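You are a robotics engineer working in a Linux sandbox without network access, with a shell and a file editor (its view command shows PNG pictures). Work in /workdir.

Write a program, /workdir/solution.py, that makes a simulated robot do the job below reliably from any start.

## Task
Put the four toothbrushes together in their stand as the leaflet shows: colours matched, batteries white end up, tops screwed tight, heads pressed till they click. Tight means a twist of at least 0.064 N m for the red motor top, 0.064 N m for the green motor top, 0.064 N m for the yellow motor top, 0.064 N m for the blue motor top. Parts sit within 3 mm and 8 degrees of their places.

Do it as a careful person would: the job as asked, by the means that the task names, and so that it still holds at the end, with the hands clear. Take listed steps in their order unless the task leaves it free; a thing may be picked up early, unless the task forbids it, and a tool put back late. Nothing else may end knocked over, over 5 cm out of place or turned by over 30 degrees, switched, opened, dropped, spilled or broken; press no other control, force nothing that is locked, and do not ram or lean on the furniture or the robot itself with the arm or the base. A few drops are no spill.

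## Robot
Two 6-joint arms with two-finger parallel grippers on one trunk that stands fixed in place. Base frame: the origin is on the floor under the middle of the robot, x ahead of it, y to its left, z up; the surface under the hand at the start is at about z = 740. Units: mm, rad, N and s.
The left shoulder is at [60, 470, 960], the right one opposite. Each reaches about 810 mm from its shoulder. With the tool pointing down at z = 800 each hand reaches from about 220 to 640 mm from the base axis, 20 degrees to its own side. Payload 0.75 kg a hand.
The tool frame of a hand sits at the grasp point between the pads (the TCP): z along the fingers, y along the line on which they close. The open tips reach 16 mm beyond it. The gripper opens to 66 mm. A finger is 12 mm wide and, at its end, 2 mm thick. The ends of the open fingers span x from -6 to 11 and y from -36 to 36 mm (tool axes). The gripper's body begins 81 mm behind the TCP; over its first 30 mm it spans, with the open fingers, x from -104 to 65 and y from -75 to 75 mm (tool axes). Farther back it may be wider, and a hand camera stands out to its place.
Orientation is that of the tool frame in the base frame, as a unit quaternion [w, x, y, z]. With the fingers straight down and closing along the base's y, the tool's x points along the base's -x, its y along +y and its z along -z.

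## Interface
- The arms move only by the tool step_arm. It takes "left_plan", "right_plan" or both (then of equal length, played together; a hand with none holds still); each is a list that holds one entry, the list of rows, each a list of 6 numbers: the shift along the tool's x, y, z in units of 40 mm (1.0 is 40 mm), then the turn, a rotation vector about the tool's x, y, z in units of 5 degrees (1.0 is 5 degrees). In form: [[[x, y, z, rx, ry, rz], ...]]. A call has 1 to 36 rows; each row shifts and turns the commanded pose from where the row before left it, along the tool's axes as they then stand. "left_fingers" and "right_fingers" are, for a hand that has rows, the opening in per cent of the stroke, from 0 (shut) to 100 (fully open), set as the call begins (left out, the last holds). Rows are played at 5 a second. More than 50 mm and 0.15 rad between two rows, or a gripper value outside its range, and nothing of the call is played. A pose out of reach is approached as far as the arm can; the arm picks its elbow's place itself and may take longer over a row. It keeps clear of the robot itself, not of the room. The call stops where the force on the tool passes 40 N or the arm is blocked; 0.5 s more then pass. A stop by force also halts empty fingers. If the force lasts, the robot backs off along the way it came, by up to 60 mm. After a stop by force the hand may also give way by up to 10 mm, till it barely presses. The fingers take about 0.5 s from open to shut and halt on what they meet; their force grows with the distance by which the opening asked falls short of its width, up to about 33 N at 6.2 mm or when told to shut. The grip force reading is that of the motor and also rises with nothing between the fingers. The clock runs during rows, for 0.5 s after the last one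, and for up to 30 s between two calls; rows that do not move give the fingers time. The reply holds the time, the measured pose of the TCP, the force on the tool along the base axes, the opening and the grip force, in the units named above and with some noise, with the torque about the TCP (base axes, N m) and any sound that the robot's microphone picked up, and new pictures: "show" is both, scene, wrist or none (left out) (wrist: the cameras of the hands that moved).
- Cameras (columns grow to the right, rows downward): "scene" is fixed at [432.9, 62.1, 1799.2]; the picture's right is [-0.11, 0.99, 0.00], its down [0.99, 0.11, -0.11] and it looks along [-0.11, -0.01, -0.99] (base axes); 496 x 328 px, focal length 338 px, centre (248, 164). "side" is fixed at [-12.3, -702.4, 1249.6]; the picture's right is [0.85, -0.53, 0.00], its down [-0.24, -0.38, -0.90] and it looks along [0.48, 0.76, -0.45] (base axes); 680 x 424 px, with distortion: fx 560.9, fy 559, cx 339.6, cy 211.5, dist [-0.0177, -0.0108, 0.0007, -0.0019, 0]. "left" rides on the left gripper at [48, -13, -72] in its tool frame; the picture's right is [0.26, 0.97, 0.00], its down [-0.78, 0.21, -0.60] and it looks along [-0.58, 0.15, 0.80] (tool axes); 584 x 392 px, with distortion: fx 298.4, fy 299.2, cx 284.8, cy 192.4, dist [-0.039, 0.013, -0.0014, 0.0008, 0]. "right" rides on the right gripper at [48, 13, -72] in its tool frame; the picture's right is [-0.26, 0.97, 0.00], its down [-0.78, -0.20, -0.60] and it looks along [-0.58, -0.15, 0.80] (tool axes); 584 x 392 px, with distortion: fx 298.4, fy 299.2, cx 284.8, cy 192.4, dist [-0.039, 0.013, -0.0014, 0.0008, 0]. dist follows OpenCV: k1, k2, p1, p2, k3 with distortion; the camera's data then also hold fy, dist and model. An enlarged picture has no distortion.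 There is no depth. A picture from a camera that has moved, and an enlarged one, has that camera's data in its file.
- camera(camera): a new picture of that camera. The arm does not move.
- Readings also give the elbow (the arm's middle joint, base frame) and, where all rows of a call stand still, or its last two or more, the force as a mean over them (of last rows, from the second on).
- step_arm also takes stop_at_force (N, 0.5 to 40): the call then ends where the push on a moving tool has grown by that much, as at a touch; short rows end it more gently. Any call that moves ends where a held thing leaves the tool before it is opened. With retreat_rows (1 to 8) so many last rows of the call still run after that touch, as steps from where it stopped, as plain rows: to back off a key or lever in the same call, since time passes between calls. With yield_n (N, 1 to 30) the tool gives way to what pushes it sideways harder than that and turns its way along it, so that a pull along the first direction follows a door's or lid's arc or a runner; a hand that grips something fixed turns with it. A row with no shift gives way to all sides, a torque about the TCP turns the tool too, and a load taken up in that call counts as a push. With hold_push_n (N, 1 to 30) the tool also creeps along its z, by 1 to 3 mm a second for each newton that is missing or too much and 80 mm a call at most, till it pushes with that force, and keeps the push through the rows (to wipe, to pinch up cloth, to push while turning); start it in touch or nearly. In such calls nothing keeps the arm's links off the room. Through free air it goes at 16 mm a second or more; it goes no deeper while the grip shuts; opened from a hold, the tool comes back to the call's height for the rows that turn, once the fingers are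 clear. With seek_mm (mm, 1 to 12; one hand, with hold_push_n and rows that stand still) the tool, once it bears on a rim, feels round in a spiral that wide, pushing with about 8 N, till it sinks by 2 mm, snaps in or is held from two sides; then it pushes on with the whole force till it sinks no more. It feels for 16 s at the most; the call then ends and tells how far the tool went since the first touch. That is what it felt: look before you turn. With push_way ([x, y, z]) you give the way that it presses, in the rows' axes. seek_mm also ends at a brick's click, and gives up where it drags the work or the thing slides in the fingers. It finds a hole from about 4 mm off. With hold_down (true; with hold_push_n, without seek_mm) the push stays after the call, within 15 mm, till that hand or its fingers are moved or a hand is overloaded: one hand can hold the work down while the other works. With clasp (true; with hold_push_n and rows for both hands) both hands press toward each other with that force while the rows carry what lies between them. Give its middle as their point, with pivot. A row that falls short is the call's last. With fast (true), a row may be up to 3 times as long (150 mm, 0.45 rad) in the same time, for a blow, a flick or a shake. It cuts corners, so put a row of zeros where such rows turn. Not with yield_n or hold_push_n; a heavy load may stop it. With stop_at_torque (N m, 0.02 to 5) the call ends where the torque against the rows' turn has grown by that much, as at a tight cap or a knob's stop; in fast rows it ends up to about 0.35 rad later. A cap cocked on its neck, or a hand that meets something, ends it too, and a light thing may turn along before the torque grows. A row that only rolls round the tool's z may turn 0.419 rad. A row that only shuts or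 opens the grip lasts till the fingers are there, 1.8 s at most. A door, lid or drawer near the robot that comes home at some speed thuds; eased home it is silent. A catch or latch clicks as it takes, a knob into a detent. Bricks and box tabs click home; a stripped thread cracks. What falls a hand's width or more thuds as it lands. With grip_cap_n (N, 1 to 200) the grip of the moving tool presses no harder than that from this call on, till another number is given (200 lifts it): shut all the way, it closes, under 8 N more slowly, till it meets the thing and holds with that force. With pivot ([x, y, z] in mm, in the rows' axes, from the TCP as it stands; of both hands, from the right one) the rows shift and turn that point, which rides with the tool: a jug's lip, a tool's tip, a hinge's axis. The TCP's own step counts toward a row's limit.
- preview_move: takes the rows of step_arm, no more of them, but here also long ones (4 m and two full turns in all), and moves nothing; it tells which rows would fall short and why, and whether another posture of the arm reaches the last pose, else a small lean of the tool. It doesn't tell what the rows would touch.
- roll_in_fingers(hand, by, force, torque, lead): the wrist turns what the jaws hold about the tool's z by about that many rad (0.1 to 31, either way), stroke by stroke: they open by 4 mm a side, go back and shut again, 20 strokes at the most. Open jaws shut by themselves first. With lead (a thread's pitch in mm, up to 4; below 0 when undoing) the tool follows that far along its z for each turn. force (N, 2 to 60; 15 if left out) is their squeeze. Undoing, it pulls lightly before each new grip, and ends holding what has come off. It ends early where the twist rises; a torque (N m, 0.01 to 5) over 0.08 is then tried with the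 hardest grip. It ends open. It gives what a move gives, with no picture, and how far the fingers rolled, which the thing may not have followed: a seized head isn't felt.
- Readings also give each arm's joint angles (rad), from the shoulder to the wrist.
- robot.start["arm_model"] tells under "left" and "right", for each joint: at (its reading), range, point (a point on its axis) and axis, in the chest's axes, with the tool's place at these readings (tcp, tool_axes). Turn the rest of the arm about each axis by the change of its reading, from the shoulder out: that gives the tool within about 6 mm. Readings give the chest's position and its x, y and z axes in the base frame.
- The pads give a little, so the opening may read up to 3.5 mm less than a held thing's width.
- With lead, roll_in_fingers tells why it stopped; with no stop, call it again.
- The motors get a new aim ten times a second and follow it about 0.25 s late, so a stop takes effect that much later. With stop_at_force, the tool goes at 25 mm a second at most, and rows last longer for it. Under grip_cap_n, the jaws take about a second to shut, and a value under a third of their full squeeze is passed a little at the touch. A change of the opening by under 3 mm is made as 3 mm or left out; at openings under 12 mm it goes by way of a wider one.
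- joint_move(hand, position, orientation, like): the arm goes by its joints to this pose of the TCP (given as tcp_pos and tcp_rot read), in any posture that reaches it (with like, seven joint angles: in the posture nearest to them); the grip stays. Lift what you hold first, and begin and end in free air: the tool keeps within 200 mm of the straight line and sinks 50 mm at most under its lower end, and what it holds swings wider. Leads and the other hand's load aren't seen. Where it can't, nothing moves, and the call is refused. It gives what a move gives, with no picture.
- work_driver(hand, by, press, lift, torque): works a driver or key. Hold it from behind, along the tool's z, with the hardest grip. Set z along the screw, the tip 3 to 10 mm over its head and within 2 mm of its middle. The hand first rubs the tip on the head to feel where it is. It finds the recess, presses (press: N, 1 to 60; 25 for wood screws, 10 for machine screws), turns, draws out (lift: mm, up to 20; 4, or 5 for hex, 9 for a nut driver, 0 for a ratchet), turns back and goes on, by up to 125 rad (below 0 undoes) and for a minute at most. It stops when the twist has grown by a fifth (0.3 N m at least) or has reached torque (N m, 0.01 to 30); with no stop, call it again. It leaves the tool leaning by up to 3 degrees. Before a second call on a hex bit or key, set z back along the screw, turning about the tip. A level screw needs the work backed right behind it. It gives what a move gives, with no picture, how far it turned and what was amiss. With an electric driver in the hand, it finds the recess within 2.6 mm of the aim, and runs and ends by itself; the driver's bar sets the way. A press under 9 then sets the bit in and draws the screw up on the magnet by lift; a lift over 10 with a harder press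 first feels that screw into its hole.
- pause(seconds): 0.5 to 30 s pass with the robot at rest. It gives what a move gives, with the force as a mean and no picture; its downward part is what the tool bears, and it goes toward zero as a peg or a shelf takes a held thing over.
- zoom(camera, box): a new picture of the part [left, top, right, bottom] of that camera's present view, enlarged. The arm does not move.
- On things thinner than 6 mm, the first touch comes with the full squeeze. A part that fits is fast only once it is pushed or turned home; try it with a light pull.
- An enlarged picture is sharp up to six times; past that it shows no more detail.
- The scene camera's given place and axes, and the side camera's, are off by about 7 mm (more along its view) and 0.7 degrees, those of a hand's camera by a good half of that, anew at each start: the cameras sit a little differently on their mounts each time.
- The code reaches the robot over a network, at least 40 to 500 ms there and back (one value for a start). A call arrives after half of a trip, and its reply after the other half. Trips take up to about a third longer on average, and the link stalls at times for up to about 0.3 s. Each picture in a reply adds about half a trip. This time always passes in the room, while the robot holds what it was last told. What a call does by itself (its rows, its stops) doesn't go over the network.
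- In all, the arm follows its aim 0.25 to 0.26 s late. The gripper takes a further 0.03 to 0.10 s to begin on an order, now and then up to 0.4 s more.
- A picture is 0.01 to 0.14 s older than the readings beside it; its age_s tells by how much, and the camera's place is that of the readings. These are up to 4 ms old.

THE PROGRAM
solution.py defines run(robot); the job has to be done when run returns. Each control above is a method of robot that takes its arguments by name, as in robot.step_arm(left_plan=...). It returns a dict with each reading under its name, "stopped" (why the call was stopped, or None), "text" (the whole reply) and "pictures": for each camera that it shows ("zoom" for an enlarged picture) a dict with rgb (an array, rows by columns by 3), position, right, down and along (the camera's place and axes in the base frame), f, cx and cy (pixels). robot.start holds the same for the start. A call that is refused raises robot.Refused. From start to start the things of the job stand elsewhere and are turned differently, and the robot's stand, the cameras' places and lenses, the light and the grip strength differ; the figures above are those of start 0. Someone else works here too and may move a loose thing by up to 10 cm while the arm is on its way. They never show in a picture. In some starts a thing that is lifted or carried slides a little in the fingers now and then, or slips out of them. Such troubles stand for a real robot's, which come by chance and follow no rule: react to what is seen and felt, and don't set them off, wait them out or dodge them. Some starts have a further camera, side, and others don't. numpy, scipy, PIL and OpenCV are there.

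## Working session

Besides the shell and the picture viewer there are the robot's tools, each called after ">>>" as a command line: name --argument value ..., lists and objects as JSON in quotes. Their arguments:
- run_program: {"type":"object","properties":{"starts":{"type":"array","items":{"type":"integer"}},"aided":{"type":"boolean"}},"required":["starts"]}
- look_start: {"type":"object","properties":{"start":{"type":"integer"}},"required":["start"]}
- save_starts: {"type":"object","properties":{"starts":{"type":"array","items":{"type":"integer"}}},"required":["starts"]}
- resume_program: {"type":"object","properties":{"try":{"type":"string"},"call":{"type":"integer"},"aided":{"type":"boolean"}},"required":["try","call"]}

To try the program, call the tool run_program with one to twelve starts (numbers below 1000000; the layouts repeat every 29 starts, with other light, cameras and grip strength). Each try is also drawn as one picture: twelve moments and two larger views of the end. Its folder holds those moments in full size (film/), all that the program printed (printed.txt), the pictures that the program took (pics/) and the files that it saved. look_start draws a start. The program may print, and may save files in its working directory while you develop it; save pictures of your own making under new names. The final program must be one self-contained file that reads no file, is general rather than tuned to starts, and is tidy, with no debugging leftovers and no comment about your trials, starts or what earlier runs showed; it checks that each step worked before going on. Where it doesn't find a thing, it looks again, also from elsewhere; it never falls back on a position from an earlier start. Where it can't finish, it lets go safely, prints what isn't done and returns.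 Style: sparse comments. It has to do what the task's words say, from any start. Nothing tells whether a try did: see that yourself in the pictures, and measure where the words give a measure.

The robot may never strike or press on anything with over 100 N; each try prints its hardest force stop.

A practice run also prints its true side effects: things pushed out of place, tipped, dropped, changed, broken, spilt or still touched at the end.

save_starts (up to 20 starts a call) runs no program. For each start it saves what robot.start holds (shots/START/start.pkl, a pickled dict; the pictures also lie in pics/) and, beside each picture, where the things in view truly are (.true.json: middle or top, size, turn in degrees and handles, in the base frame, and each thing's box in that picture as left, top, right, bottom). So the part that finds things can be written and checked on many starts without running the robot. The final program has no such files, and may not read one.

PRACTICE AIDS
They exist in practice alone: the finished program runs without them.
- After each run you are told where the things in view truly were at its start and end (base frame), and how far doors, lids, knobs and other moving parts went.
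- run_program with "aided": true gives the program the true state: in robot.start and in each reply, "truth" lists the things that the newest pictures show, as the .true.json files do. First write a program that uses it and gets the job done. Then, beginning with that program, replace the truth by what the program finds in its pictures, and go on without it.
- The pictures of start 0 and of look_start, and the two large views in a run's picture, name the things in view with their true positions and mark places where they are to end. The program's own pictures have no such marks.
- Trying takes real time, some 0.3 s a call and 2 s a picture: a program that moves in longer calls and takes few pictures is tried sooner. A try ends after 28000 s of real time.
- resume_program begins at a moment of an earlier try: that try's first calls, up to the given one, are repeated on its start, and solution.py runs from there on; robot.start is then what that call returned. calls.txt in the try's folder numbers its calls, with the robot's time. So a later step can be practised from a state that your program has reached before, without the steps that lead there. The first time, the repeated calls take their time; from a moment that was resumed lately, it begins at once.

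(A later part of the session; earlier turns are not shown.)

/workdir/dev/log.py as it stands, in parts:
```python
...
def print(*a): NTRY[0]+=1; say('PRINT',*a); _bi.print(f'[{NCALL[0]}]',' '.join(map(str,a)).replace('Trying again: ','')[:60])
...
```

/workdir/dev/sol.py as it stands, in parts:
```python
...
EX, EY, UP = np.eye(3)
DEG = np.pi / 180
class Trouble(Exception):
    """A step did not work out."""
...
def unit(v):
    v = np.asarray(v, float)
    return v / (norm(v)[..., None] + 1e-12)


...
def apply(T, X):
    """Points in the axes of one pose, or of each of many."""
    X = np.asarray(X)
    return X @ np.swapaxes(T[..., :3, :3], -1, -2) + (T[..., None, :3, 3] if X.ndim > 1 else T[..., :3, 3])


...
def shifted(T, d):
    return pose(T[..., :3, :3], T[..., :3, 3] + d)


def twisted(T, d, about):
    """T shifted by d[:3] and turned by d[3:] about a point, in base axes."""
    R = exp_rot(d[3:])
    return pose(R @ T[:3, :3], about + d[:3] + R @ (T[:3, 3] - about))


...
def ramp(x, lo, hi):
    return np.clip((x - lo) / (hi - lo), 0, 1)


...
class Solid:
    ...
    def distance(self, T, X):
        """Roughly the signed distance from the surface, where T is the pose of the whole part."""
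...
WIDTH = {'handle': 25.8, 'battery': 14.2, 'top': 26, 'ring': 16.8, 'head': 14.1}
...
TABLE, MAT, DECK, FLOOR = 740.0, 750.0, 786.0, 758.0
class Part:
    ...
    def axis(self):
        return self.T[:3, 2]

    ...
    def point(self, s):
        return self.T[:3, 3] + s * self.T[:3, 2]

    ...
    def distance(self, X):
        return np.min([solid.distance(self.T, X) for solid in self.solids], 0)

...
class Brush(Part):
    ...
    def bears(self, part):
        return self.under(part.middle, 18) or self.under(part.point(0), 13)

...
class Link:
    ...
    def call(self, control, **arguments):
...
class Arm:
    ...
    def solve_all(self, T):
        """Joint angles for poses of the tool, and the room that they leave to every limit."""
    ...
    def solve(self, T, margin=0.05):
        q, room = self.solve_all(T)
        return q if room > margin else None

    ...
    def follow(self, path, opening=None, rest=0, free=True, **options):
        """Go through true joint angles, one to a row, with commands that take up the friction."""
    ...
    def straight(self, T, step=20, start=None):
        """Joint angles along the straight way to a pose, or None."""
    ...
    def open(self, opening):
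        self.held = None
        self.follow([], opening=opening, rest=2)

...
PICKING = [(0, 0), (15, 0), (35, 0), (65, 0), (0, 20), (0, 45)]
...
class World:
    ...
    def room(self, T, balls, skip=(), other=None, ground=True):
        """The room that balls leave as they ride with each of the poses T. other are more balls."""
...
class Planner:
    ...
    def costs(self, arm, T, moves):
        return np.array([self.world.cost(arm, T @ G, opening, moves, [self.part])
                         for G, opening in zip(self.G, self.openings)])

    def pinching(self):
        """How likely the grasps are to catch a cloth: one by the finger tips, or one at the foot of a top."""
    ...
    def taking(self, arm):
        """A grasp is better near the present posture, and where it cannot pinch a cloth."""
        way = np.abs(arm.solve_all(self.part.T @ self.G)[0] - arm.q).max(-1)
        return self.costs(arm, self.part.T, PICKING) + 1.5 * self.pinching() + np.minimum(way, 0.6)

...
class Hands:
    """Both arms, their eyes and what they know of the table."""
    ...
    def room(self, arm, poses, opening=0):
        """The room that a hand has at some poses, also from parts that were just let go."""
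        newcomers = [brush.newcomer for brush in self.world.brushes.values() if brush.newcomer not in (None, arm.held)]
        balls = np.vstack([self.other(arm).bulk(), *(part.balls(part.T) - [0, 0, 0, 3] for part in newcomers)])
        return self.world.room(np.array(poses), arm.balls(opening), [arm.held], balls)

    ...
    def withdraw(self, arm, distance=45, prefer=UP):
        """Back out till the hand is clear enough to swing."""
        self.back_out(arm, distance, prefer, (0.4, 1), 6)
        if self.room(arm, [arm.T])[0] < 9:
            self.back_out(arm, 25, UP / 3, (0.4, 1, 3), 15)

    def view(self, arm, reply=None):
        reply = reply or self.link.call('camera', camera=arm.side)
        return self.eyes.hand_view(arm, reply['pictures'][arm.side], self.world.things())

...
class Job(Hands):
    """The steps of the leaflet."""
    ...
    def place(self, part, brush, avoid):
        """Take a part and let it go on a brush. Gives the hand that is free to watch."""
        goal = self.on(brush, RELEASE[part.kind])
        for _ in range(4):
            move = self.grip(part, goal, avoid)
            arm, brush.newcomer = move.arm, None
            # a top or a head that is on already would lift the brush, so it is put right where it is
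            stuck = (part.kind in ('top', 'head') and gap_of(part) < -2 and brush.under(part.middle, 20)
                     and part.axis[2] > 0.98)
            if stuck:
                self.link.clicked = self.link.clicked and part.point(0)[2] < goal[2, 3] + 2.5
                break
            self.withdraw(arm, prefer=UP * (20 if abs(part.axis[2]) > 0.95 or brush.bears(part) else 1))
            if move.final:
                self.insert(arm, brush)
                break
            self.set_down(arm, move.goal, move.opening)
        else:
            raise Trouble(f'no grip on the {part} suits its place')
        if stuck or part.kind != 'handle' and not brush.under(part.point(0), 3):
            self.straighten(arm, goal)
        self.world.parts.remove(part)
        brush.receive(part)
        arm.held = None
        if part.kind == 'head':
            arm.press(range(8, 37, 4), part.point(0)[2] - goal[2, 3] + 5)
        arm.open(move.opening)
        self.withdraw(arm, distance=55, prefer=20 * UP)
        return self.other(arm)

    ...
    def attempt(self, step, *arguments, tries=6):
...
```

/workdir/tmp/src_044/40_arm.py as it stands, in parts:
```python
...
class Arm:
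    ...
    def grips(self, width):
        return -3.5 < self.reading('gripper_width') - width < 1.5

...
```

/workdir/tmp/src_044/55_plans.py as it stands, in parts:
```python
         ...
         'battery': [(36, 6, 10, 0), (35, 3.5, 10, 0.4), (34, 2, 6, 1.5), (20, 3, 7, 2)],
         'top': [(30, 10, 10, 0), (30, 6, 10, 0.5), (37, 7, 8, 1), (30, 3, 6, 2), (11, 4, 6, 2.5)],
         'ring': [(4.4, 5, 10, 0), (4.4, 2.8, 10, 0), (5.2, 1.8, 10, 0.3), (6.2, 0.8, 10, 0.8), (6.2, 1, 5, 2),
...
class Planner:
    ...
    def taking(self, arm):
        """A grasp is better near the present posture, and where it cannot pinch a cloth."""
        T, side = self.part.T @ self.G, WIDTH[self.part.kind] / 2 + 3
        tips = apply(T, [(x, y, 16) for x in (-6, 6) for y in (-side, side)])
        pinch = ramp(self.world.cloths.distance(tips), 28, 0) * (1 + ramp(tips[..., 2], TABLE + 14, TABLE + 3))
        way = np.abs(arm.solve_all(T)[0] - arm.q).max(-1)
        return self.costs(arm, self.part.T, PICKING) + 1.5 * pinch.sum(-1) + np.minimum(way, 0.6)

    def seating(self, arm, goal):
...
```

View /workdir/tmp/m.png

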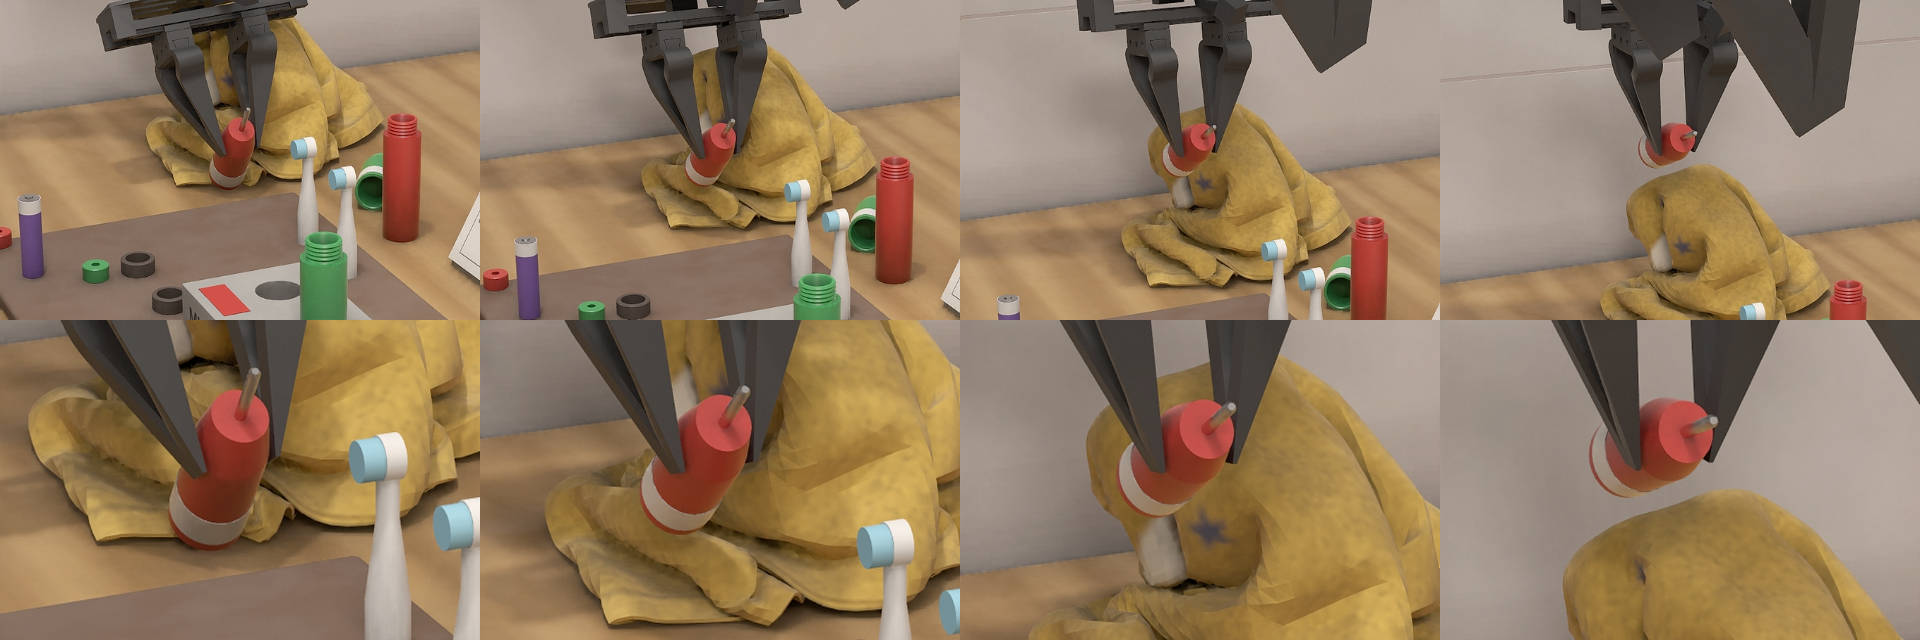

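```bash
cd /workdir && sed -n 1,400p src/40_arm.py | sed -n 60,300p
```

```text
                    self.reading('tcp_pos'))

    def chain(self, q):
        """The tool's pose, a point on each joint's axis, and the axes."""
        s = self.sign
        R1 = rot_z(s * q[0])
        elbow = self.shoulder + R1 @ rot_y(q[1]) @ UPPER_ARM
        R3 = R1 @ rot_y(q[1] + q[2] - np.pi / 2)
        wrist = elbow + FOREARM * R3[:, 0]
        R5 = R3 @ rot_x(s * q[3]) @ rot_y(q[4])
        T = pose(R5 @ rot_x(s * q[5]) @ TOOL, wrist + HAND * R5[:, 0])
        return (T, np.array([self.shoulder, self.shoulder, elbow, wrist, wrist, wrist]),
                np.array([s * UP, R1[:, 1], R1[:, 1], s * R3[:, 0], R5[:, 1], s * R5[:, 0]]))

    def jacobian(self, q, about):
        _, points, axes = self.chain(q)
        return np.vstack([np.cross(axes, about - self.base - points).T, axes.T])

    def weight(self, q):
        """Roughly the torque of gravity at each joint."""
        T, points, axes = self.chain(q)
        moment = np.zeros((6, 3))
        for mass, centre, joints in ((0.8, 0.3 * points[1] + 0.7 * points[2], 2),
                                     (0.8, points[2:4].mean(0), 3),
                                     (0.9, apply(T, [-8, 0, -105]), 6)):
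            moment[:joints] += mass * (centre - points[:joints])
        return 0.00981 * (moment[:, 0] * axes[:, 1] - moment[:, 1] * axes[:, 0])

    def error(self, q):
        return self.fix[3:9] + self.fix[9:15] * self.weight(q)

    @property
    def base(self):
        return self.fix[:3] + self.nudge

    def tool(self, q):
        return shifted(self.chain(q)[0], self.base)

    @property
    def camera(self):
        """The camera's pose in the tool's axes."""
        return self.mount @ pose(exp_rot(self.fix[18:]), self.fix[15:18])

    def solve_all(self, T):
        """Joint angles for poses of the tool, and the room that they leave to every limit."""
        x, y, z = np.moveaxis(T[..., :3, 3] - self.base - HAND * T[..., :3, 2] - self.shoulder, -1, 0)
        a, r = norm(UPPER_ARM), np.hypot(x, y)
        d = np.hypot(r, z)
        lean = np.arctan2(r, z) - np.arccos(np.clip((a * a + d * d - FOREARM ** 2) / (2 * a * d), -1, 1))
        heading, pitch = np.arctan2(y, x), np.arctan2(a * np.cos(lean) - z, r - a * np.sin(lean))
        M = np.swapaxes(rot_z(heading) @ rot_y(pitch), -1, -2) @ T[..., :3, :3] @ TOOL.T
        q2, s = lean - np.arctan2(UPPER_ARM[0], UPPER_ARM[2]), self.sign
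        q = np.stack([s * heading, q2, pitch + np.pi / 2 - q2, s * np.arctan2(M[..., 1, 0], -M[..., 2, 0]),
                      np.arccos(np.clip(M[..., 0, 0], -1, 1)), s * np.arctan2(M[..., 0, 1], M[..., 0, 2])], -1)
        motors = q - self.fix[3:9]
        room = np.minimum(motors - self.low, self.high - motors).min(-1)
        return q, np.min([room, (a + FOREARM - 1 - d) / 100, (r - 110) / 200, (q[..., 4] - 0.2) / 2], 0)

    def solve(self, T, margin=0.05):
        q, room = self.solve_all(T)
        return q if room > margin else None

    def refresh(self):
        """Take in the readings; the tool's pose adds digits to the joint angles."""
        q, T = np.array(self.reading('joint angles'))[JOINTS], self.read_pose()
        model = self.chain(q)[0]
        scale = np.array([10] * 3 + [1600] * 3)
        J = self.jacobian(q, model[:3, 3] + self.base) * scale[:, None]
        self.read = q + np.linalg.solve(J.T @ J + np.eye(6) * 1e7,
                                        J.T @ (twist(model, T, model[:3, 3]) * scale))
        self.q = self.read + self.error(self.read)
        self.T = self.tool(self.q)
        if self.held:
            self.held.T = self.T @ self.hold

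    def balls(self, opening=0):
        """The hand and what it holds, in the tool's axes."""
        hand = hand_balls(max(self.reading('gripper_width'), opening), self.sign)
        return np.vstack([hand, self.held.balls(self.hold)]) if self.held else hand

    def bulk(self, *poses):
        """The forearm and the hand as balls, as they stand and at more poses."""
        balls = []
        for T in (self.T, *poses):
            elbow, wrist = self.chain(self.solve_all(T)[0])[1][2:4] + self.base
            balls += [np.c_[np.linspace(elbow, wrist, 8), np.full(8, 42)], placed(T, self.balls())]
        return np.vstack(balls)

    def aim(self, target, distance, R, down=-0.25):
        """The pose with these axes from which the camera sees the target ahead of the fingers."""
        C = self.camera
        return pose(R, target - R @ (distance * C[:3, :3] @ unit([0, down, 1]) + C[:3, 3]))

    def correct(self, shift):
        """Take the hand to lie this far from where it was thought to be, until it travels on."""
        self.nudge = self.nudge + shift
        self.refresh()

    def camera_at(self, read):
        """The camera's true pose at these motor angles and its change with the calibration."""
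        q = read + self.error(read)
        T = self.tool(q) @ self.camera
        J = self.jacobian(q, T[:3, 3])
        return T, np.hstack([np.eye(6, 3), J, J * self.weight(read), np.kron(np.eye(2), T[:3, :3])])

    def learn(self, read, T, H, g):
        """Add a sighting of the stand and fit the calibration to all of them."""
        slack = H @ np.linalg.inv(H + SLACK)
        self.sightings.append((read, T, H - slack @ H, g - slack @ g))
        self.nudge = np.zeros(3)
        for _ in range(4 if len(self.sightings) < 10 else 1):
            A, b = np.diag(SPREAD ** -2.0), -self.fix / SPREAD ** 2
            for read, T, H, g in self.sightings:
                model, J = self.camera_at(read)
                off = twist(T, model, T[:3, 3])
                trust = 1 if len(self.sightings) < 10 else 1 / (1 + off @ H @ off / 60)
                A, b = A + trust * J.T @ H @ J, b + trust * J.T @ (g - H @ off)
            self.spread = np.linalg.inv(A)
            self.fix = self.fix + self.spread @ b
        self.refresh()

    def lag(self, q, sense):
        """How far friction leaves the motors from their command as they turn up (1) or down (-1)."""
        load = self.weight(q)[1]
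        return np.where(sense > 0, [-2.3, -1.3 * load, -5.5, -2, 0.5, -3],
                        [2.3, 3.7 * load, 2.5, 2, 4, 3]) * 1e-3 - sense * self.wider

    def follow(self, path, opening=None, rest=0, free=True, **options):
        """Go through true joint angles, one to a row, with commands that take up the friction."""
        at, before, commands = self.read, self.sense, [self.command]
        for q in path:
            want = q - self.error(q)
            moves = np.abs(want - at) > 8e-4
            self.sense = np.where(moves, np.sign(want - at), self.sense)
            at = np.where(moves, want, at)
            commands.append(np.where(moves, at - self.lag(q, self.sense), commands[-1]))
        reply = self.play(commands + commands[-1:] * rest, opening, **options)
        if free:
            surprise = (self.read - at) * (commands[-1] != commands[0])
            self.command = self.command + 0.55 * surprise
            self.wider = np.clip(self.wider - 0.06 * surprise * (self.sense - before), -1.5e-3, 6e-3)
        return reply

    def play(self, commands, opening=None, show=None, **options):
        """Send a chain of motor commands, of which the first is the present one."""
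        rows, A = [], self.chain(commands[0])[0]
        for a, b in zip(commands, commands[1:]):
            D, roll = inv(A) @ self.chain(b)[0], (a == b)[:5].all()
            count = int(max(norm(D[:3, 3]) / 44, norm(log_rot(D[:3, :3])) / (0.4 if roll else 0.135))) + 1
            for k in range(1, count + 1):
                B = self.chain(a + (b - a) * k / count)[0]
                D, A = inv(A) @ B, B
                rows.append(np.r_[D[:3, 3] / 40, log_rot(D[:3, :3]) / (5 * DEG)].round(9).tolist())
        if opening is not None and not self.held:
            self.opening = float(np.clip(opening, 0, STROKE))
            options[f'{self.side}_fingers'] = 100 * self.opening / STROKE
        rows = rows or [[0.0] * 6]
        while rows:
            batch, rows = rows[:36], rows[36:]
            if show and not rows:
                options['show'] = show
            reply = self.link.call('step_arm', **{f'{self.side}_plan': [batch]}, **options)
            if reply['stopped']:
                break
        self.refresh()
        self.command = commands[-1]
        if reply['stopped']:
            self.command = self.read
        elif 'hold_push_n' in options:
            self.recover_command(A[:3, :3])
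        if reply['stopped'] and 'hold_push_n' not in options:
            raise Trouble(reply['stopped'])
        return reply

    def recover_command(self, R):
        """A push has moved the command. It has kept its axes R; the joints with little play tell the rest."""
        guess = self.read - self.lag(self.q, self.sense)
        J = self.jacobian(guess, np.zeros(3))[3:]
        gain = J.T * np.array([2, 14, 6, 3, 3, 4])[:, None] ** 2
        self.command = guess + gain @ np.linalg.solve(J @ gain, log_rot(R @ self.chain(guess)[0][:3, :3].T))

    def straight(self, T, step=20, start=None):
        """Joint angles along the straight way to a pose, or None."""
        A = self.T if start is None else start
        d = twist(A, T, A[:3, 3])
        count = int(max(norm(d[:3]) / step, norm(d[3:]) / 0.1)) + 1
        path = [self.solve(twisted(A, d * k / count, A[:3, 3]), -0.05) for k in range(count + 1)]
        if any(q is None for q in path) or np.abs(np.diff(path, axis=0)).max() > 0.6:
            return None
        return path[1:]

    def swing(self, q, start=None):
        """Joint angles along an even turn of all joints, easing out at the end."""
        q0 = self.q if start is None else start
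        poses = [self.chain(q0 + (q - q0) * t)[0] for t in np.linspace(0, 1, 7)]
        steps = np.array([twist(a, b, a[:3, 3]) for a, b in zip(poses, poses[1:])])
        count = int(6 * max(norm(steps[:, :3]).max() / 40, norm(steps[:, 3:]).max() / 0.13)) + 1
        return [q0 + (q - q0) * t for t in np.r_[1:count, count - 0.3, count] / count]

    def foot(self, T):
        """The point that fine moves are for: the foot of the held part, else the grasp point."""
        return (T @ self.hold if self.held else T)[:3, 3]

    def line(self, T, step=20, **options):
        """Go straight. The shoulder has much play, so the other joints spare it a small turn back."""
        path = self.straight(T, step)
        if path is None:
            raise Trouble('the straight way is out of reach')
        ahead = (np.array(path)[:, 1] - self.q[1]) * self.sense[1]
        behind = np.maximum.accumulate(np.maximum(ahead, 0)) - ahead
        if behind.max() < 0.01:
            K = np.linalg.inv(self.jacobian(path[-1], self.foot(T))) * [0.15, 0.15, 0.7, 0.01, 0.01, 0.01]
            path = path + np.outer(behind * self.sense[1], K @ K[1] / (K[1] @ K[1]))
        return self.follow(path, **options)

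    def settle(self, T, step, across, along, way=UP, **options):
        """Go to a pose, and correct till it is met closely enough across a way and along it."""
        self.line(T, step, rest=1, **options)
        for count in range(7):
            off = self.foot(T) - self.foot(self.T)
            if norm(np.cross(off, way)) < across and abs(off @ way) < along or count > 2 and norm(off) < along + 6:
                return
            self.line(shifted(T, -np.clip(off @ way, -along / 2, along / 2) * way), rest=1)
        raise Trouble(f'the {self.side} hand does not get to its place')

    def close(self, width, force=200):
        self.follow([], opening=0, rest=3, grip_cap_n=force)
        if not self.grips(width):
            raise Trouble('the fingers did not close on the part')

    def grips(self, width):
        return -max(3.5, width / 5.3) < self.reading('gripper_width') - width < 1.5

    def open(self, opening):
        self.held = None
        self.follow([], opening=opening, rest=2)

    def bear_down(self, force, path=(), rest=0, **options):
        """Keep pushing straight down, through a path or at rest. The shoulder's play is taken up first."""
        self.sense = np.where(np.arange(6) == 1, 1, self.sense)
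        play = (self.read - self.lag(self.q, self.sense) - self.command) * (np.arange(6) == 1)
```

```bash
cd /workdir && sed -n 1,215p src/55_plans.py; grep -n "class Cloths" -A38 src/50_finding.py
```

```text
# ---------------------------------------------------------------- planning

AMPLE = 25.0
TILTS, SPINS = np.arange(-170, 181, 10) * DEG, np.arange(0, 360, 10) * DEG
# grips: height on the part's axis, how far the finger tips reach past it, spare opening, cost
GRIPS = {'handle': [(58, 10, 10, 0), (58, 6, 10, 0.5), (46, 9, 10, 0.6), (56, 3, 6, 2), (26, 5, 7, 2)],
         'battery': [(36, 6, 10, 0), (35, 3.5, 10, 0.4), (34, 2, 6, 1.5), (20, 3, 7, 2)],
         'top': [(30, 10, 10, 0), (30, 6, 10, 0.5), (37, 7, 8, 1), (30, 3, 6, 2), (11, 4, 6, 2.5), (47, 6, 8, 4)],
         'ring': [(4.4, 5, 10, 0), (4.4, 2.8, 10, 0), (5.2, 1.8, 10, 0.3), (6.2, 0.8, 10, 0.8), (6.2, 1, 5, 2),
                  (3.6, 1.8, 10, 0.6), (2.6, 0.8, 10, 1)],
         'head': [(17, 7, 10, 0), (16, 3.5, 10, 0.6), (17, 5, 6, 1.5)]}
# a part is drawn across its entry with a lean, so that its low edge catches: the lean, and from where to where
LEAN = {'handle': 7 * DEG, 'battery': 10 * DEG, 'top': -7 * DEG, 'ring': 0, 'head': 0}
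DRAW = {'handle': (-1.8, 1.5), 'battery': (-1.8, 5), 'top': (-3, 8), 'ring': (0, 0), 'head': (0, 0)}
# straight moves at a grasp: back along the fingers, and up
PICKING = [(0, 0), (15, 0), (35, 0), (65, 0), (0, 20), (0, 45)]
PLACING = [(0, 0), (0, 20), (0, 45), (0, 70)]


def tool_axes(heading, tilt):
    return rot_z(heading) @ rot_y(-tilt) @ DOWN


def grasp(height, depth, heading, tilt):
    """The tool's pose in the axes of a part."""
    R = tool_axes(heading, tilt)
    return pose(R, np.multiply.outer(height, UP) + (np.asarray(depth)[..., None] - 16) * R[..., 2])


def backed(T, back, up=0):
    return shifted(T, up * UP - back * T[..., :3, 2])


def grasps(kind):
    """All grasps of a part by grip, tilt and spin, their openings and what they cost in themselves."""
    height, depth, spare, cost = np.array(GRIPS[kind]).T[..., None, None]
    G = grasp(height, depth, SPINS, TILTS[:, None])
    cost = cost + np.zeros(G.shape[:3])
    if kind == 'head':
        on_bristles = (np.abs(np.sin(SPINS)) > 0.52) & (np.abs(TILTS)[:, None] < 55 * DEG)
        cost += np.where(on_bristles, np.inf, 2 * np.sin(SPINS) ** 2)
    return G, WIDTH[kind] + spare.ravel(), cost


class World:
    """Everything that stands on the table."""

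    def __init__(self, stand):
        self.stand, self.parts, self.leaflet, self.cloths = stand, [], None, None
        self.brushes = {c: Brush(c, stand.hole(c, FLOOR)) for c in stand.colours}

    def things(self, *without):
        return [t for t in self.parts + list(self.brushes.values()) if t.solids and t not in without]

    def perched(self, part):
        return any(brush.bears(part) for brush in self.brushes.values())

    def bare(self, spots):
        """The spots of the table that neither a cloth nor the leaflet covers."""
        X = spots + TABLE * UP
        return spots[(self.cloths.distance(X) > 8) & (self.leaflet.distance(X) > 8)]

    def fixtures(self, X):
        """The distance from the wall at the table's left end and from the robot's platform and bases."""
        x, y, z = np.moveaxis(X, -1, 0)
        return np.min([590 - apply(inv(self.stand.T), X)[..., 1], np.maximum(x - 200, z - 845),
                       np.maximum(np.hypot(x - 60, np.abs(y) - 470) - 105, z - 1000)], 0)

    def room(self, T, balls, skip=(), other=None, ground=True):
        """The room that balls leave as they ride with each of the poses T. other are more balls."""
        X, r = apply(T, balls[:, :3]), balls[:, 3]
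        room = np.full(X.shape[:-1], AMPLE)
        if ground and len(X):
            room = np.min([room, (self.stand.distance(X) - r) * np.where(r < 4.5, 8, 1), self.fixtures(X) - r], 0)
        if self.leaflet and len(X):
            soft = self.cloths.distance(X) - r
            room = np.min([room, self.leaflet.distance(X) - r + 2, 4 + np.maximum(soft, soft / 6)], 0)
        low, high = X.min((0, 1), initial=np.inf), X.max((0, 1), initial=-np.inf)
        for thing in self.things(*skip):
            middle, reach = thing.middle, thing.length / 2 + 8 + AMPLE
            if norm(middle - np.clip(middle, low, high)) < reach + r.max():
                near = norm(X - middle) < reach + r
                steady = 2 * (abs(thing.axis[2]) < 0.5)
                room[near] = np.minimum(room[near], thing.distance(X[near]) - (near * r)[near] + steady)
        for ball in () if other is None else other:
            if norm(ball[:3] - np.clip(ball[:3], low, high)) < AMPLE + ball[3] + r.max():
                room = np.minimum(room, norm(X - ball[:3]) - r - ball[3] - 3)
        return room.min(-1)

    def cost(self, arm, T, opening, moves, skip=(), other=None, margin=0):
        """How awkward tool poses are for an arm, with the straight moves that start at them."""
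        shape, T = T.shape[:-2], T.reshape(-1, 4, 4)
        cost, balls = np.full(len(T), np.inf), hand_balls(opening, arm.sign)
        q, slack = arm.solve_all(T)
        good = np.flatnonzero((slack > 0.03) & (T[:, 2, 2] < 0.4))
        room, least = np.full(len(T), AMPLE), np.full(len(T), 0.5)
        for move in moves:
            moved = backed(T[good], *move)
            there, spare = arm.solve_all(moved)
            room[good] = np.minimum(room[good], self.room(moved, balls, skip, other) - margin)
            least[good] = np.minimum(least[good], spare)
            good = good[(spare > 0.01) & (np.abs(there - q[good]).max(-1) < 1) & (room[good] > -1.5)]
        tight = 8 / np.maximum(room[good], 1.5) + 4 * np.maximum(1.5 - room[good], 0)
        cramped = 0.08 / np.minimum(slack[good], 0.5) + 0.04 / least[good] + 100 * np.maximum(0.08 - slack[good], 0)
        cost[good] = (tight + cramped + 0.15 * np.abs(q[good, 3]) + 0.05 * np.abs(q[good, 5])
                      + 0.4 / (q[good, 2] - 0.19) ** 2 + 1 + T[good, 2, 2])
        return cost.reshape(shape)


# an arm takes a part with one grasp; at the goal, the same grasp may have another spin
Move = namedtuple('Move', 'cost arm take give opening goal final')
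# an arm turns a top clockwise through these tool poses, given in the axes of the brush
Stroke = namedtuple('Stroke', 'cost arm poses sweep')


class Planner:
    """Plans how a part gets to a goal, if need be by way of a place where the grip is changed."""

    def __init__(self, world, arms, part, avoid=()):
        self.world, self.arms, self.part = world, arms, part
        self.G, self.openings, self.own = grasps(part.kind)
        for G in avoid:
            self.own = self.own + 3 * (norm(self.G[..., :3, 2] - G[:3, 2]) < 0.3)

    def costs(self, arm, T, moves):
        return np.array([self.world.cost(arm, T @ G, opening, moves, [self.part])
                         for G, opening in zip(self.G, self.openings)])

    def pinching(self):
        """How likely the grasps are to catch a cloth: one by the finger tips, or one at the foot of a top."""
        part, cloths, side = self.part, self.world.cloths, WIDTH[self.part.kind] / 2 + 3
        tips = apply(part.T @ self.G, [(x, y, 16) for x in (-6, 6) for y in (-side, side)])
        risk = ramp(cloths.distance(tips), 28, 0) * (1 + ramp(tips[..., 2], TABLE + 14, TABLE + 3))
        if part.kind == 'top' and part.axis[2] < 0.5:
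            risk += 4 * ramp(cloths.distance(part.point(-10)), 16, 10) * ramp(norm(tips - part.point(0)), 52, 32)
        return risk.sum(-1)

    def taking(self, arm):
        """A grasp is better near the present posture, and where it cannot pinch a cloth."""
        way = np.abs(arm.solve_all(self.part.T @ self.G)[0] - arm.q).max(-1)
        return self.costs(arm, self.part.T, PICKING) + 1.5 * self.pinching() + np.minimum(way, 0.6)

    def seating(self, arm, goal):
        """Grasps are better from above, with the elbow well bent, and where the camera sees the part's foot."""
        camera, elbow = self.G @ arm.camera, arm.solve_all(goal @ self.G)[0][..., 2]
        foot = apply(inv(camera), np.zeros(3))
        return (self.costs(arm, goal, PLACING) + (TILTS[:, None] / 1.1) ** 2 + 1.5 * ramp(elbow, 0.85, 0.65)
                + ramp(-foot[..., 1] / np.maximum(foot[..., 2], 1), 0.4, 0.6)
                + 1.5 * ramp(unit(camera[..., :3, 3])[..., 2], 0.96, 0.99))

    def pair(self, arm, taking, giving, goal):
        if self.part.kind == 'head':
            total = taking + giving + self.own
            take = give = np.unravel_index(total.argmin(), total.shape)
        else:
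            total = (taking + self.own).min(-1) + giving.min(-1)
            grip = np.unravel_index(total.argmin(), total.shape)
            take, give = (*grip, (taking + self.own)[grip].argmin()), (*grip, giving[grip].argmin())
        return Move(total.min(), arm, self.G[take], self.G[give], self.openings[take[0]], goal, True)

    def rest_poses(self, as_held=False):
        """Poses on free spots of the mat and the table where the part could be set down."""
        stand, part = self.world.stand, self.part
        spots = grid((290, 520), (-400, 400), 10)
        spots[:, 2] = stand.ground(spots)
        disc = around(0 * UP, 60, 10)
        disc = disc[norm(disc) < part.length / 2 + 15]
        spots = spots[(np.ptp(stand.ground(spots[:, None] + disc), axis=1) == 0) & (spots[:, 2] < DECK)]
        free = np.min([stand.distance(spots + 70 * UP), self.world.cloths.distance(spots)]
                      + [thing.distance(spots + 10 * UP) for thing in self.world.things(part)], 0)
        score = (np.minimum(free, 90) + 8 * np.minimum(stand.distance(spots[:, None] + disc + 9 * UP).min(1), 9)
                 - 0.05 * norm(spots - part.middle) - 0.2 * np.abs(spots[:, 0] - 380) + 2 * (spots[:, 2] - TABLE))
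        yaws = rot_z(np.arange(0, 360, 45) * DEG)
        turns = [*yaws] if part.kind == 'head' else [np.eye(3), *yaws @ rot_y(np.pi / 2)]
        if as_held or part.kind == 'head' and part.axis[2] < 0.9:
            turns += [*yaws @ part.T[:3, :3]]
        hull = Part(part.kind, part.colour, np.eye(4)).hull() - part.length / 2 * UP
        for _ in range(4):
            spot = spots[score.argmax()]
            score[norm(spots - spot) < 130] -= 1000
            for R in turns:
                yield pose(R, spot - (hull @ R[2]).min() * UP - part.length / 2 * R[:, 2])

    def plan(self, goal):
        takings = {arm: self.taking(arm) for arm in self.arms}
        seatings = {arm: self.seating(arm, goal) for arm in self.arms}
        best = min((self.pair(arm, takings[arm], seatings[arm], goal) for arm in self.arms), key=by_cost)
        least = min((cost + self.own).min() for cost in takings.values()) + 7
        for count, T in enumerate(self.rest_poses()):
            if best.cost < least + count / 3:
                break
            there = {arm: self.costs(arm, T, PICKING) for arm in self.arms}
            first = min((self.pair(arm, takings[arm], there[arm], T) for arm in self.arms), key=by_cost)
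            then = min(self.pair(arm, there[arm], seatings[arm], goal).cost for arm in self.arms)
            raising = min((there[arm] + self.own)[:, np.abs(TILTS) < 1.1].min() for arm in self.arms)
            first = first._replace(cost=first.cost + min(then, 30 + raising, 50) + 0.5 * (T[2, 2] < 0.5), final=False)
            best = min(best, first, key=by_cost)
        return best


def by_cost(option):
    return option.cost


def plan_draw(world, arm, goal, other=None, failed=()):
    """The way along which a held part is best drawn into its entry, and its lean for that.
    The shoulder should not have to rise while it pushes."""
    ways, best = circle(0, 1, count=12)[0], (np.inf, EX, 0 * EX)
    upright = arm.solve_all(goal @ inv(arm.hold))[0]
    for way, share in product(ways, (1, 0.6)):
        lean = share * LEAN[arm.held.kind] * np.cross(UP, way)
        start, end = (twisted(goal, np.r_[d * way, lean], goal[:3, 3]) @ inv(arm.hold) for d in (-2, 4))
        shoulder = [arm.solve_all(start)[0][1], arm.solve_all(end)[0][1], upright[1]]
85:class Cloths:
86-    """The space that the towel and the shirt take up, carved from their outlines."""
87-    CELL, CORNER, SIZE = 8, np.array([150, -700, TABLE + 4]), (88, 184, 24)
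88-
89-    def __init__(self, views, outlines, parts=()):
90-        X = np.float32(self.CORNER + self.CELL * np.moveaxis(np.indices(self.SIZE), 0, -1))
91-        seen, outlined, tinted, towel = np.zeros((4,) + self.SIZE, np.float32)
92-        for view, outline in zip(views, outlines):
93-            uv, unknown = np.array([view.project(slab) for slab in X], np.float32), view.hidden & ~outline
94-            for part in parts:
95-                part.paint(view, unknown, 1)
96-            visible = view.frames(uv, 3) & (view.at(unknown, uv) == 0)
97-            tint = cv2.blur(view.map('towel') + view.map('shirt'), (9, 9)) > 0.2
98-            seen, outlined = seen + visible, outlined + visible * view.at(outline, uv)
99-            tinted += visible * view.at(outline | tint, uv)
100-            towel += visible * view.at(view.map('towel') - view.map('shirt'), uv)
101-        solid = (tinted > 0.65 * seen) & (outlined > 0.2 * seen) & (X[..., 2] < TABLE + np.where(towel > 0, 105, 40))
102-        # only a low corner can stick out with nothing under it
103-        solid[..., 2:] = np.cumprod(solid[..., 2:], 2)
104-        solid[-1, -1, -1] = 1
105-        self.field = self.CELL * distance_transform_edt(1 - solid)
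106-
107-    def distance(self, X):
108-        cells = np.clip(np.round((X - self.CORNER) / self.CELL), 0, np.subtract(self.SIZE, 1)).astype(int)
109-        return self.field[cells[..., 0], cells[..., 1], cells[..., 2]]
110-
111-
112-def rests(kind):
113-    """The ways in which a part can rest, and how likely each is."""
114-    yaws = rot_z(np.arange(0, 360, 15) * DEG)
115-    lying = yaws @ rot_y(np.pi / 2)
116-    ways = {'head': [(yaws[::2], 1)],
117-            'ring': [(yaws[:1], 1), (lying[:12:2], 0.85), (yaws[::2] @ rot_y(50 * DEG), 0.8)],
118-            'top': [(yaws[:1], 1), (lying, 1)]}.get(kind, [(yaws[:1], 1), (lying, 1), ([DOWN], 0.7)])
119-    return [(R, odds) for group, odds in ways for R in group]
120-
121-
122-def lying_heads(evidence, spots, stand):
123-    """A lying head mostly hides its bristles, so it is sought as a white bar on darker ground."""
```

```bash
cd /workdir && cp -r src tmp/src_053 && python3 - <<'E'
import re
p='src/55_plans.py'; s=open(p).read()
s=s.replace(", (11, 4, 6, 2.5), (47, 6, 8, 4)],",", (11, 4, 6, 2.5)],")
a=s.index('    def pinching(self):'); b=s.index('    def taking(self, arm):')
s=s[:a]+s[b:]
s=s.replace('''        way = np.abs(arm.solve_all(self.part.T @ self.G)[0] - arm.q).max(-1)
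        return self.costs(arm, self.part.T, PICKING) + 1.5 * self.pinching() + np.minimum(way, 0.6)
''','''        T, side = self.part.T @ self.G, WIDTH[self.part.kind] / 2 + 3
        tips = apply(T, [(x, y, 16) for x in (-6, 6) for y in (-side, side)])
        pinch = ramp(self.world.cloths.distance(tips), 28, 0) * (1 + ramp(tips[..., 2], TABLE + 14, TABLE + 3))
        way = np.abs(arm.solve_all(T)[0] - arm.q).max(-1)
        return self.costs(arm, self.part.T, PICKING) + 1.5 * pinch.sum(-1) + np.minimum(way, 0.6)
''')
open(p,'w').write(s)
p='src/40_arm.py'; s=open(p).read()
s=s.replace("return -max(3.5, width / 5.3) <","return -3.5 <")
open(p,'w').write(s)
E
diff <(cat src/[0-9]*.py) tmp/final_045.py && echo identical; cp -r src tmp/src_045
python3 - <<'E'
p='/workdir/src/60_handling.py'; s=open(p).read()
s=s.replace('''    def view(self, arm, reply=None):
''','''    def lift(self, arm, upward):
        """Raise the part that was just gripped. A cloth may hang in the open foot of a lying top,
        so the foot is turned downward before the top is carried off."""
        part = arm.held
        snag = part.kind == 'top' and abs(part.axis[2]) < 0.5 and self.world.cloths.distance(part.point(-10)) < 20
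        self.withdraw(arm, prefer=UP * (20 if upward or snag else 1))
        for angle, rise in product((60, 50, 40, 30), (0, 20, 40)) if snag else ():
            tipped = twisted(arm.T, np.r_[rise * UP, angle * DEG * unit(np.cross(part.axis, UP))], part.point(0))
            raised = shifted(tipped, 60 * UP)
            paths = arm.straight(tipped), arm.straight(raised, 10, tipped)
            if all(paths) and arm.solve(raised) is not None and self.room(arm, [tipped, raised]).min() > 4:
                for path in paths:
                    arm.follow(path, rest=2)
                break

    def view(self, arm, reply=None):
''')
open(p,'w').write(s)
p='/workdir/src/70_job.py'; s=open(p).read()
s=s.replace("self.withdraw(arm, prefer=UP * (20 if abs(part.axis[2]) > 0.95 or brush.bears(part) else 1))","self.lift(arm, abs(part.axis[2]) > 0.95 or brush.bears(part))")
open(p,'w').write(s)
E
grep -n "def twisted" -A8 src/10_geometry.py
cat > dev/short.py <<'E'
def _short(self):
    B=self.world.brushes
    for k,c in (('handle','red'),('handle','green'),('battery','red'),('top','red')): self.attempt(self.mount,k,B[c],[])
    raise Trouble('short test')
Job.assemble=_short; Job.report=lambda s:None
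_lift=Hands.lift
def _l(self,arm,up):
    p=arm.held; d=self.world.cloths.distance(p.point(-10)); a0=p.axis.round(2); f0=p.point(0).round()
    _lift(self,arm,up)
    if p.kind=='top':
        print('LIFT',p,'cloth',round(float(d)),a0,f0,'->',p.axis.round(2),p.point(0).round(),arm.q.round(2),self.room(arm,[arm.T]))
        import cv2
        for cam in ('side',) if 'side' in self.eyes.gains else ('scene',):
            cv2.imwrite(f'lift.png',self.link.call('camera',camera=cam)['pictures'][cam]['rgb'][...,::-1])
Hands.lift=_l
E
python3 build.py log.py short.py; python3 dev/names.py dev/sol.py
```

```text
identical
98:def twisted(T, d, about):
99-    """T shifted by d[:3] and turned by d[3:] about a point, in base axes."""
100-    R = exp_rot(d[3:])
101-    return pose(R @ T[:3, :3], about + d[:3] + R @ (T[:3, 3] - about))
102-
103-
104-def twist(A, B, about):
105-    """The motion about a point that takes A to B; the inverse of twisted."""
106-    return np.r_[apply(B @ inv(A), about) - about, log_rot(B[:3, :3] @ A[:3, :3].T)]
unused globals []
unknown attrs ['BACK', 'CELL', 'CORNER', 'HALF', 'HIGH', 'Refused', 'SIZE', '_replace', 'arm', 'final', 'give', 'goal', 'poses', 'start', 'sweep']
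long lines 0 lines 2382
```

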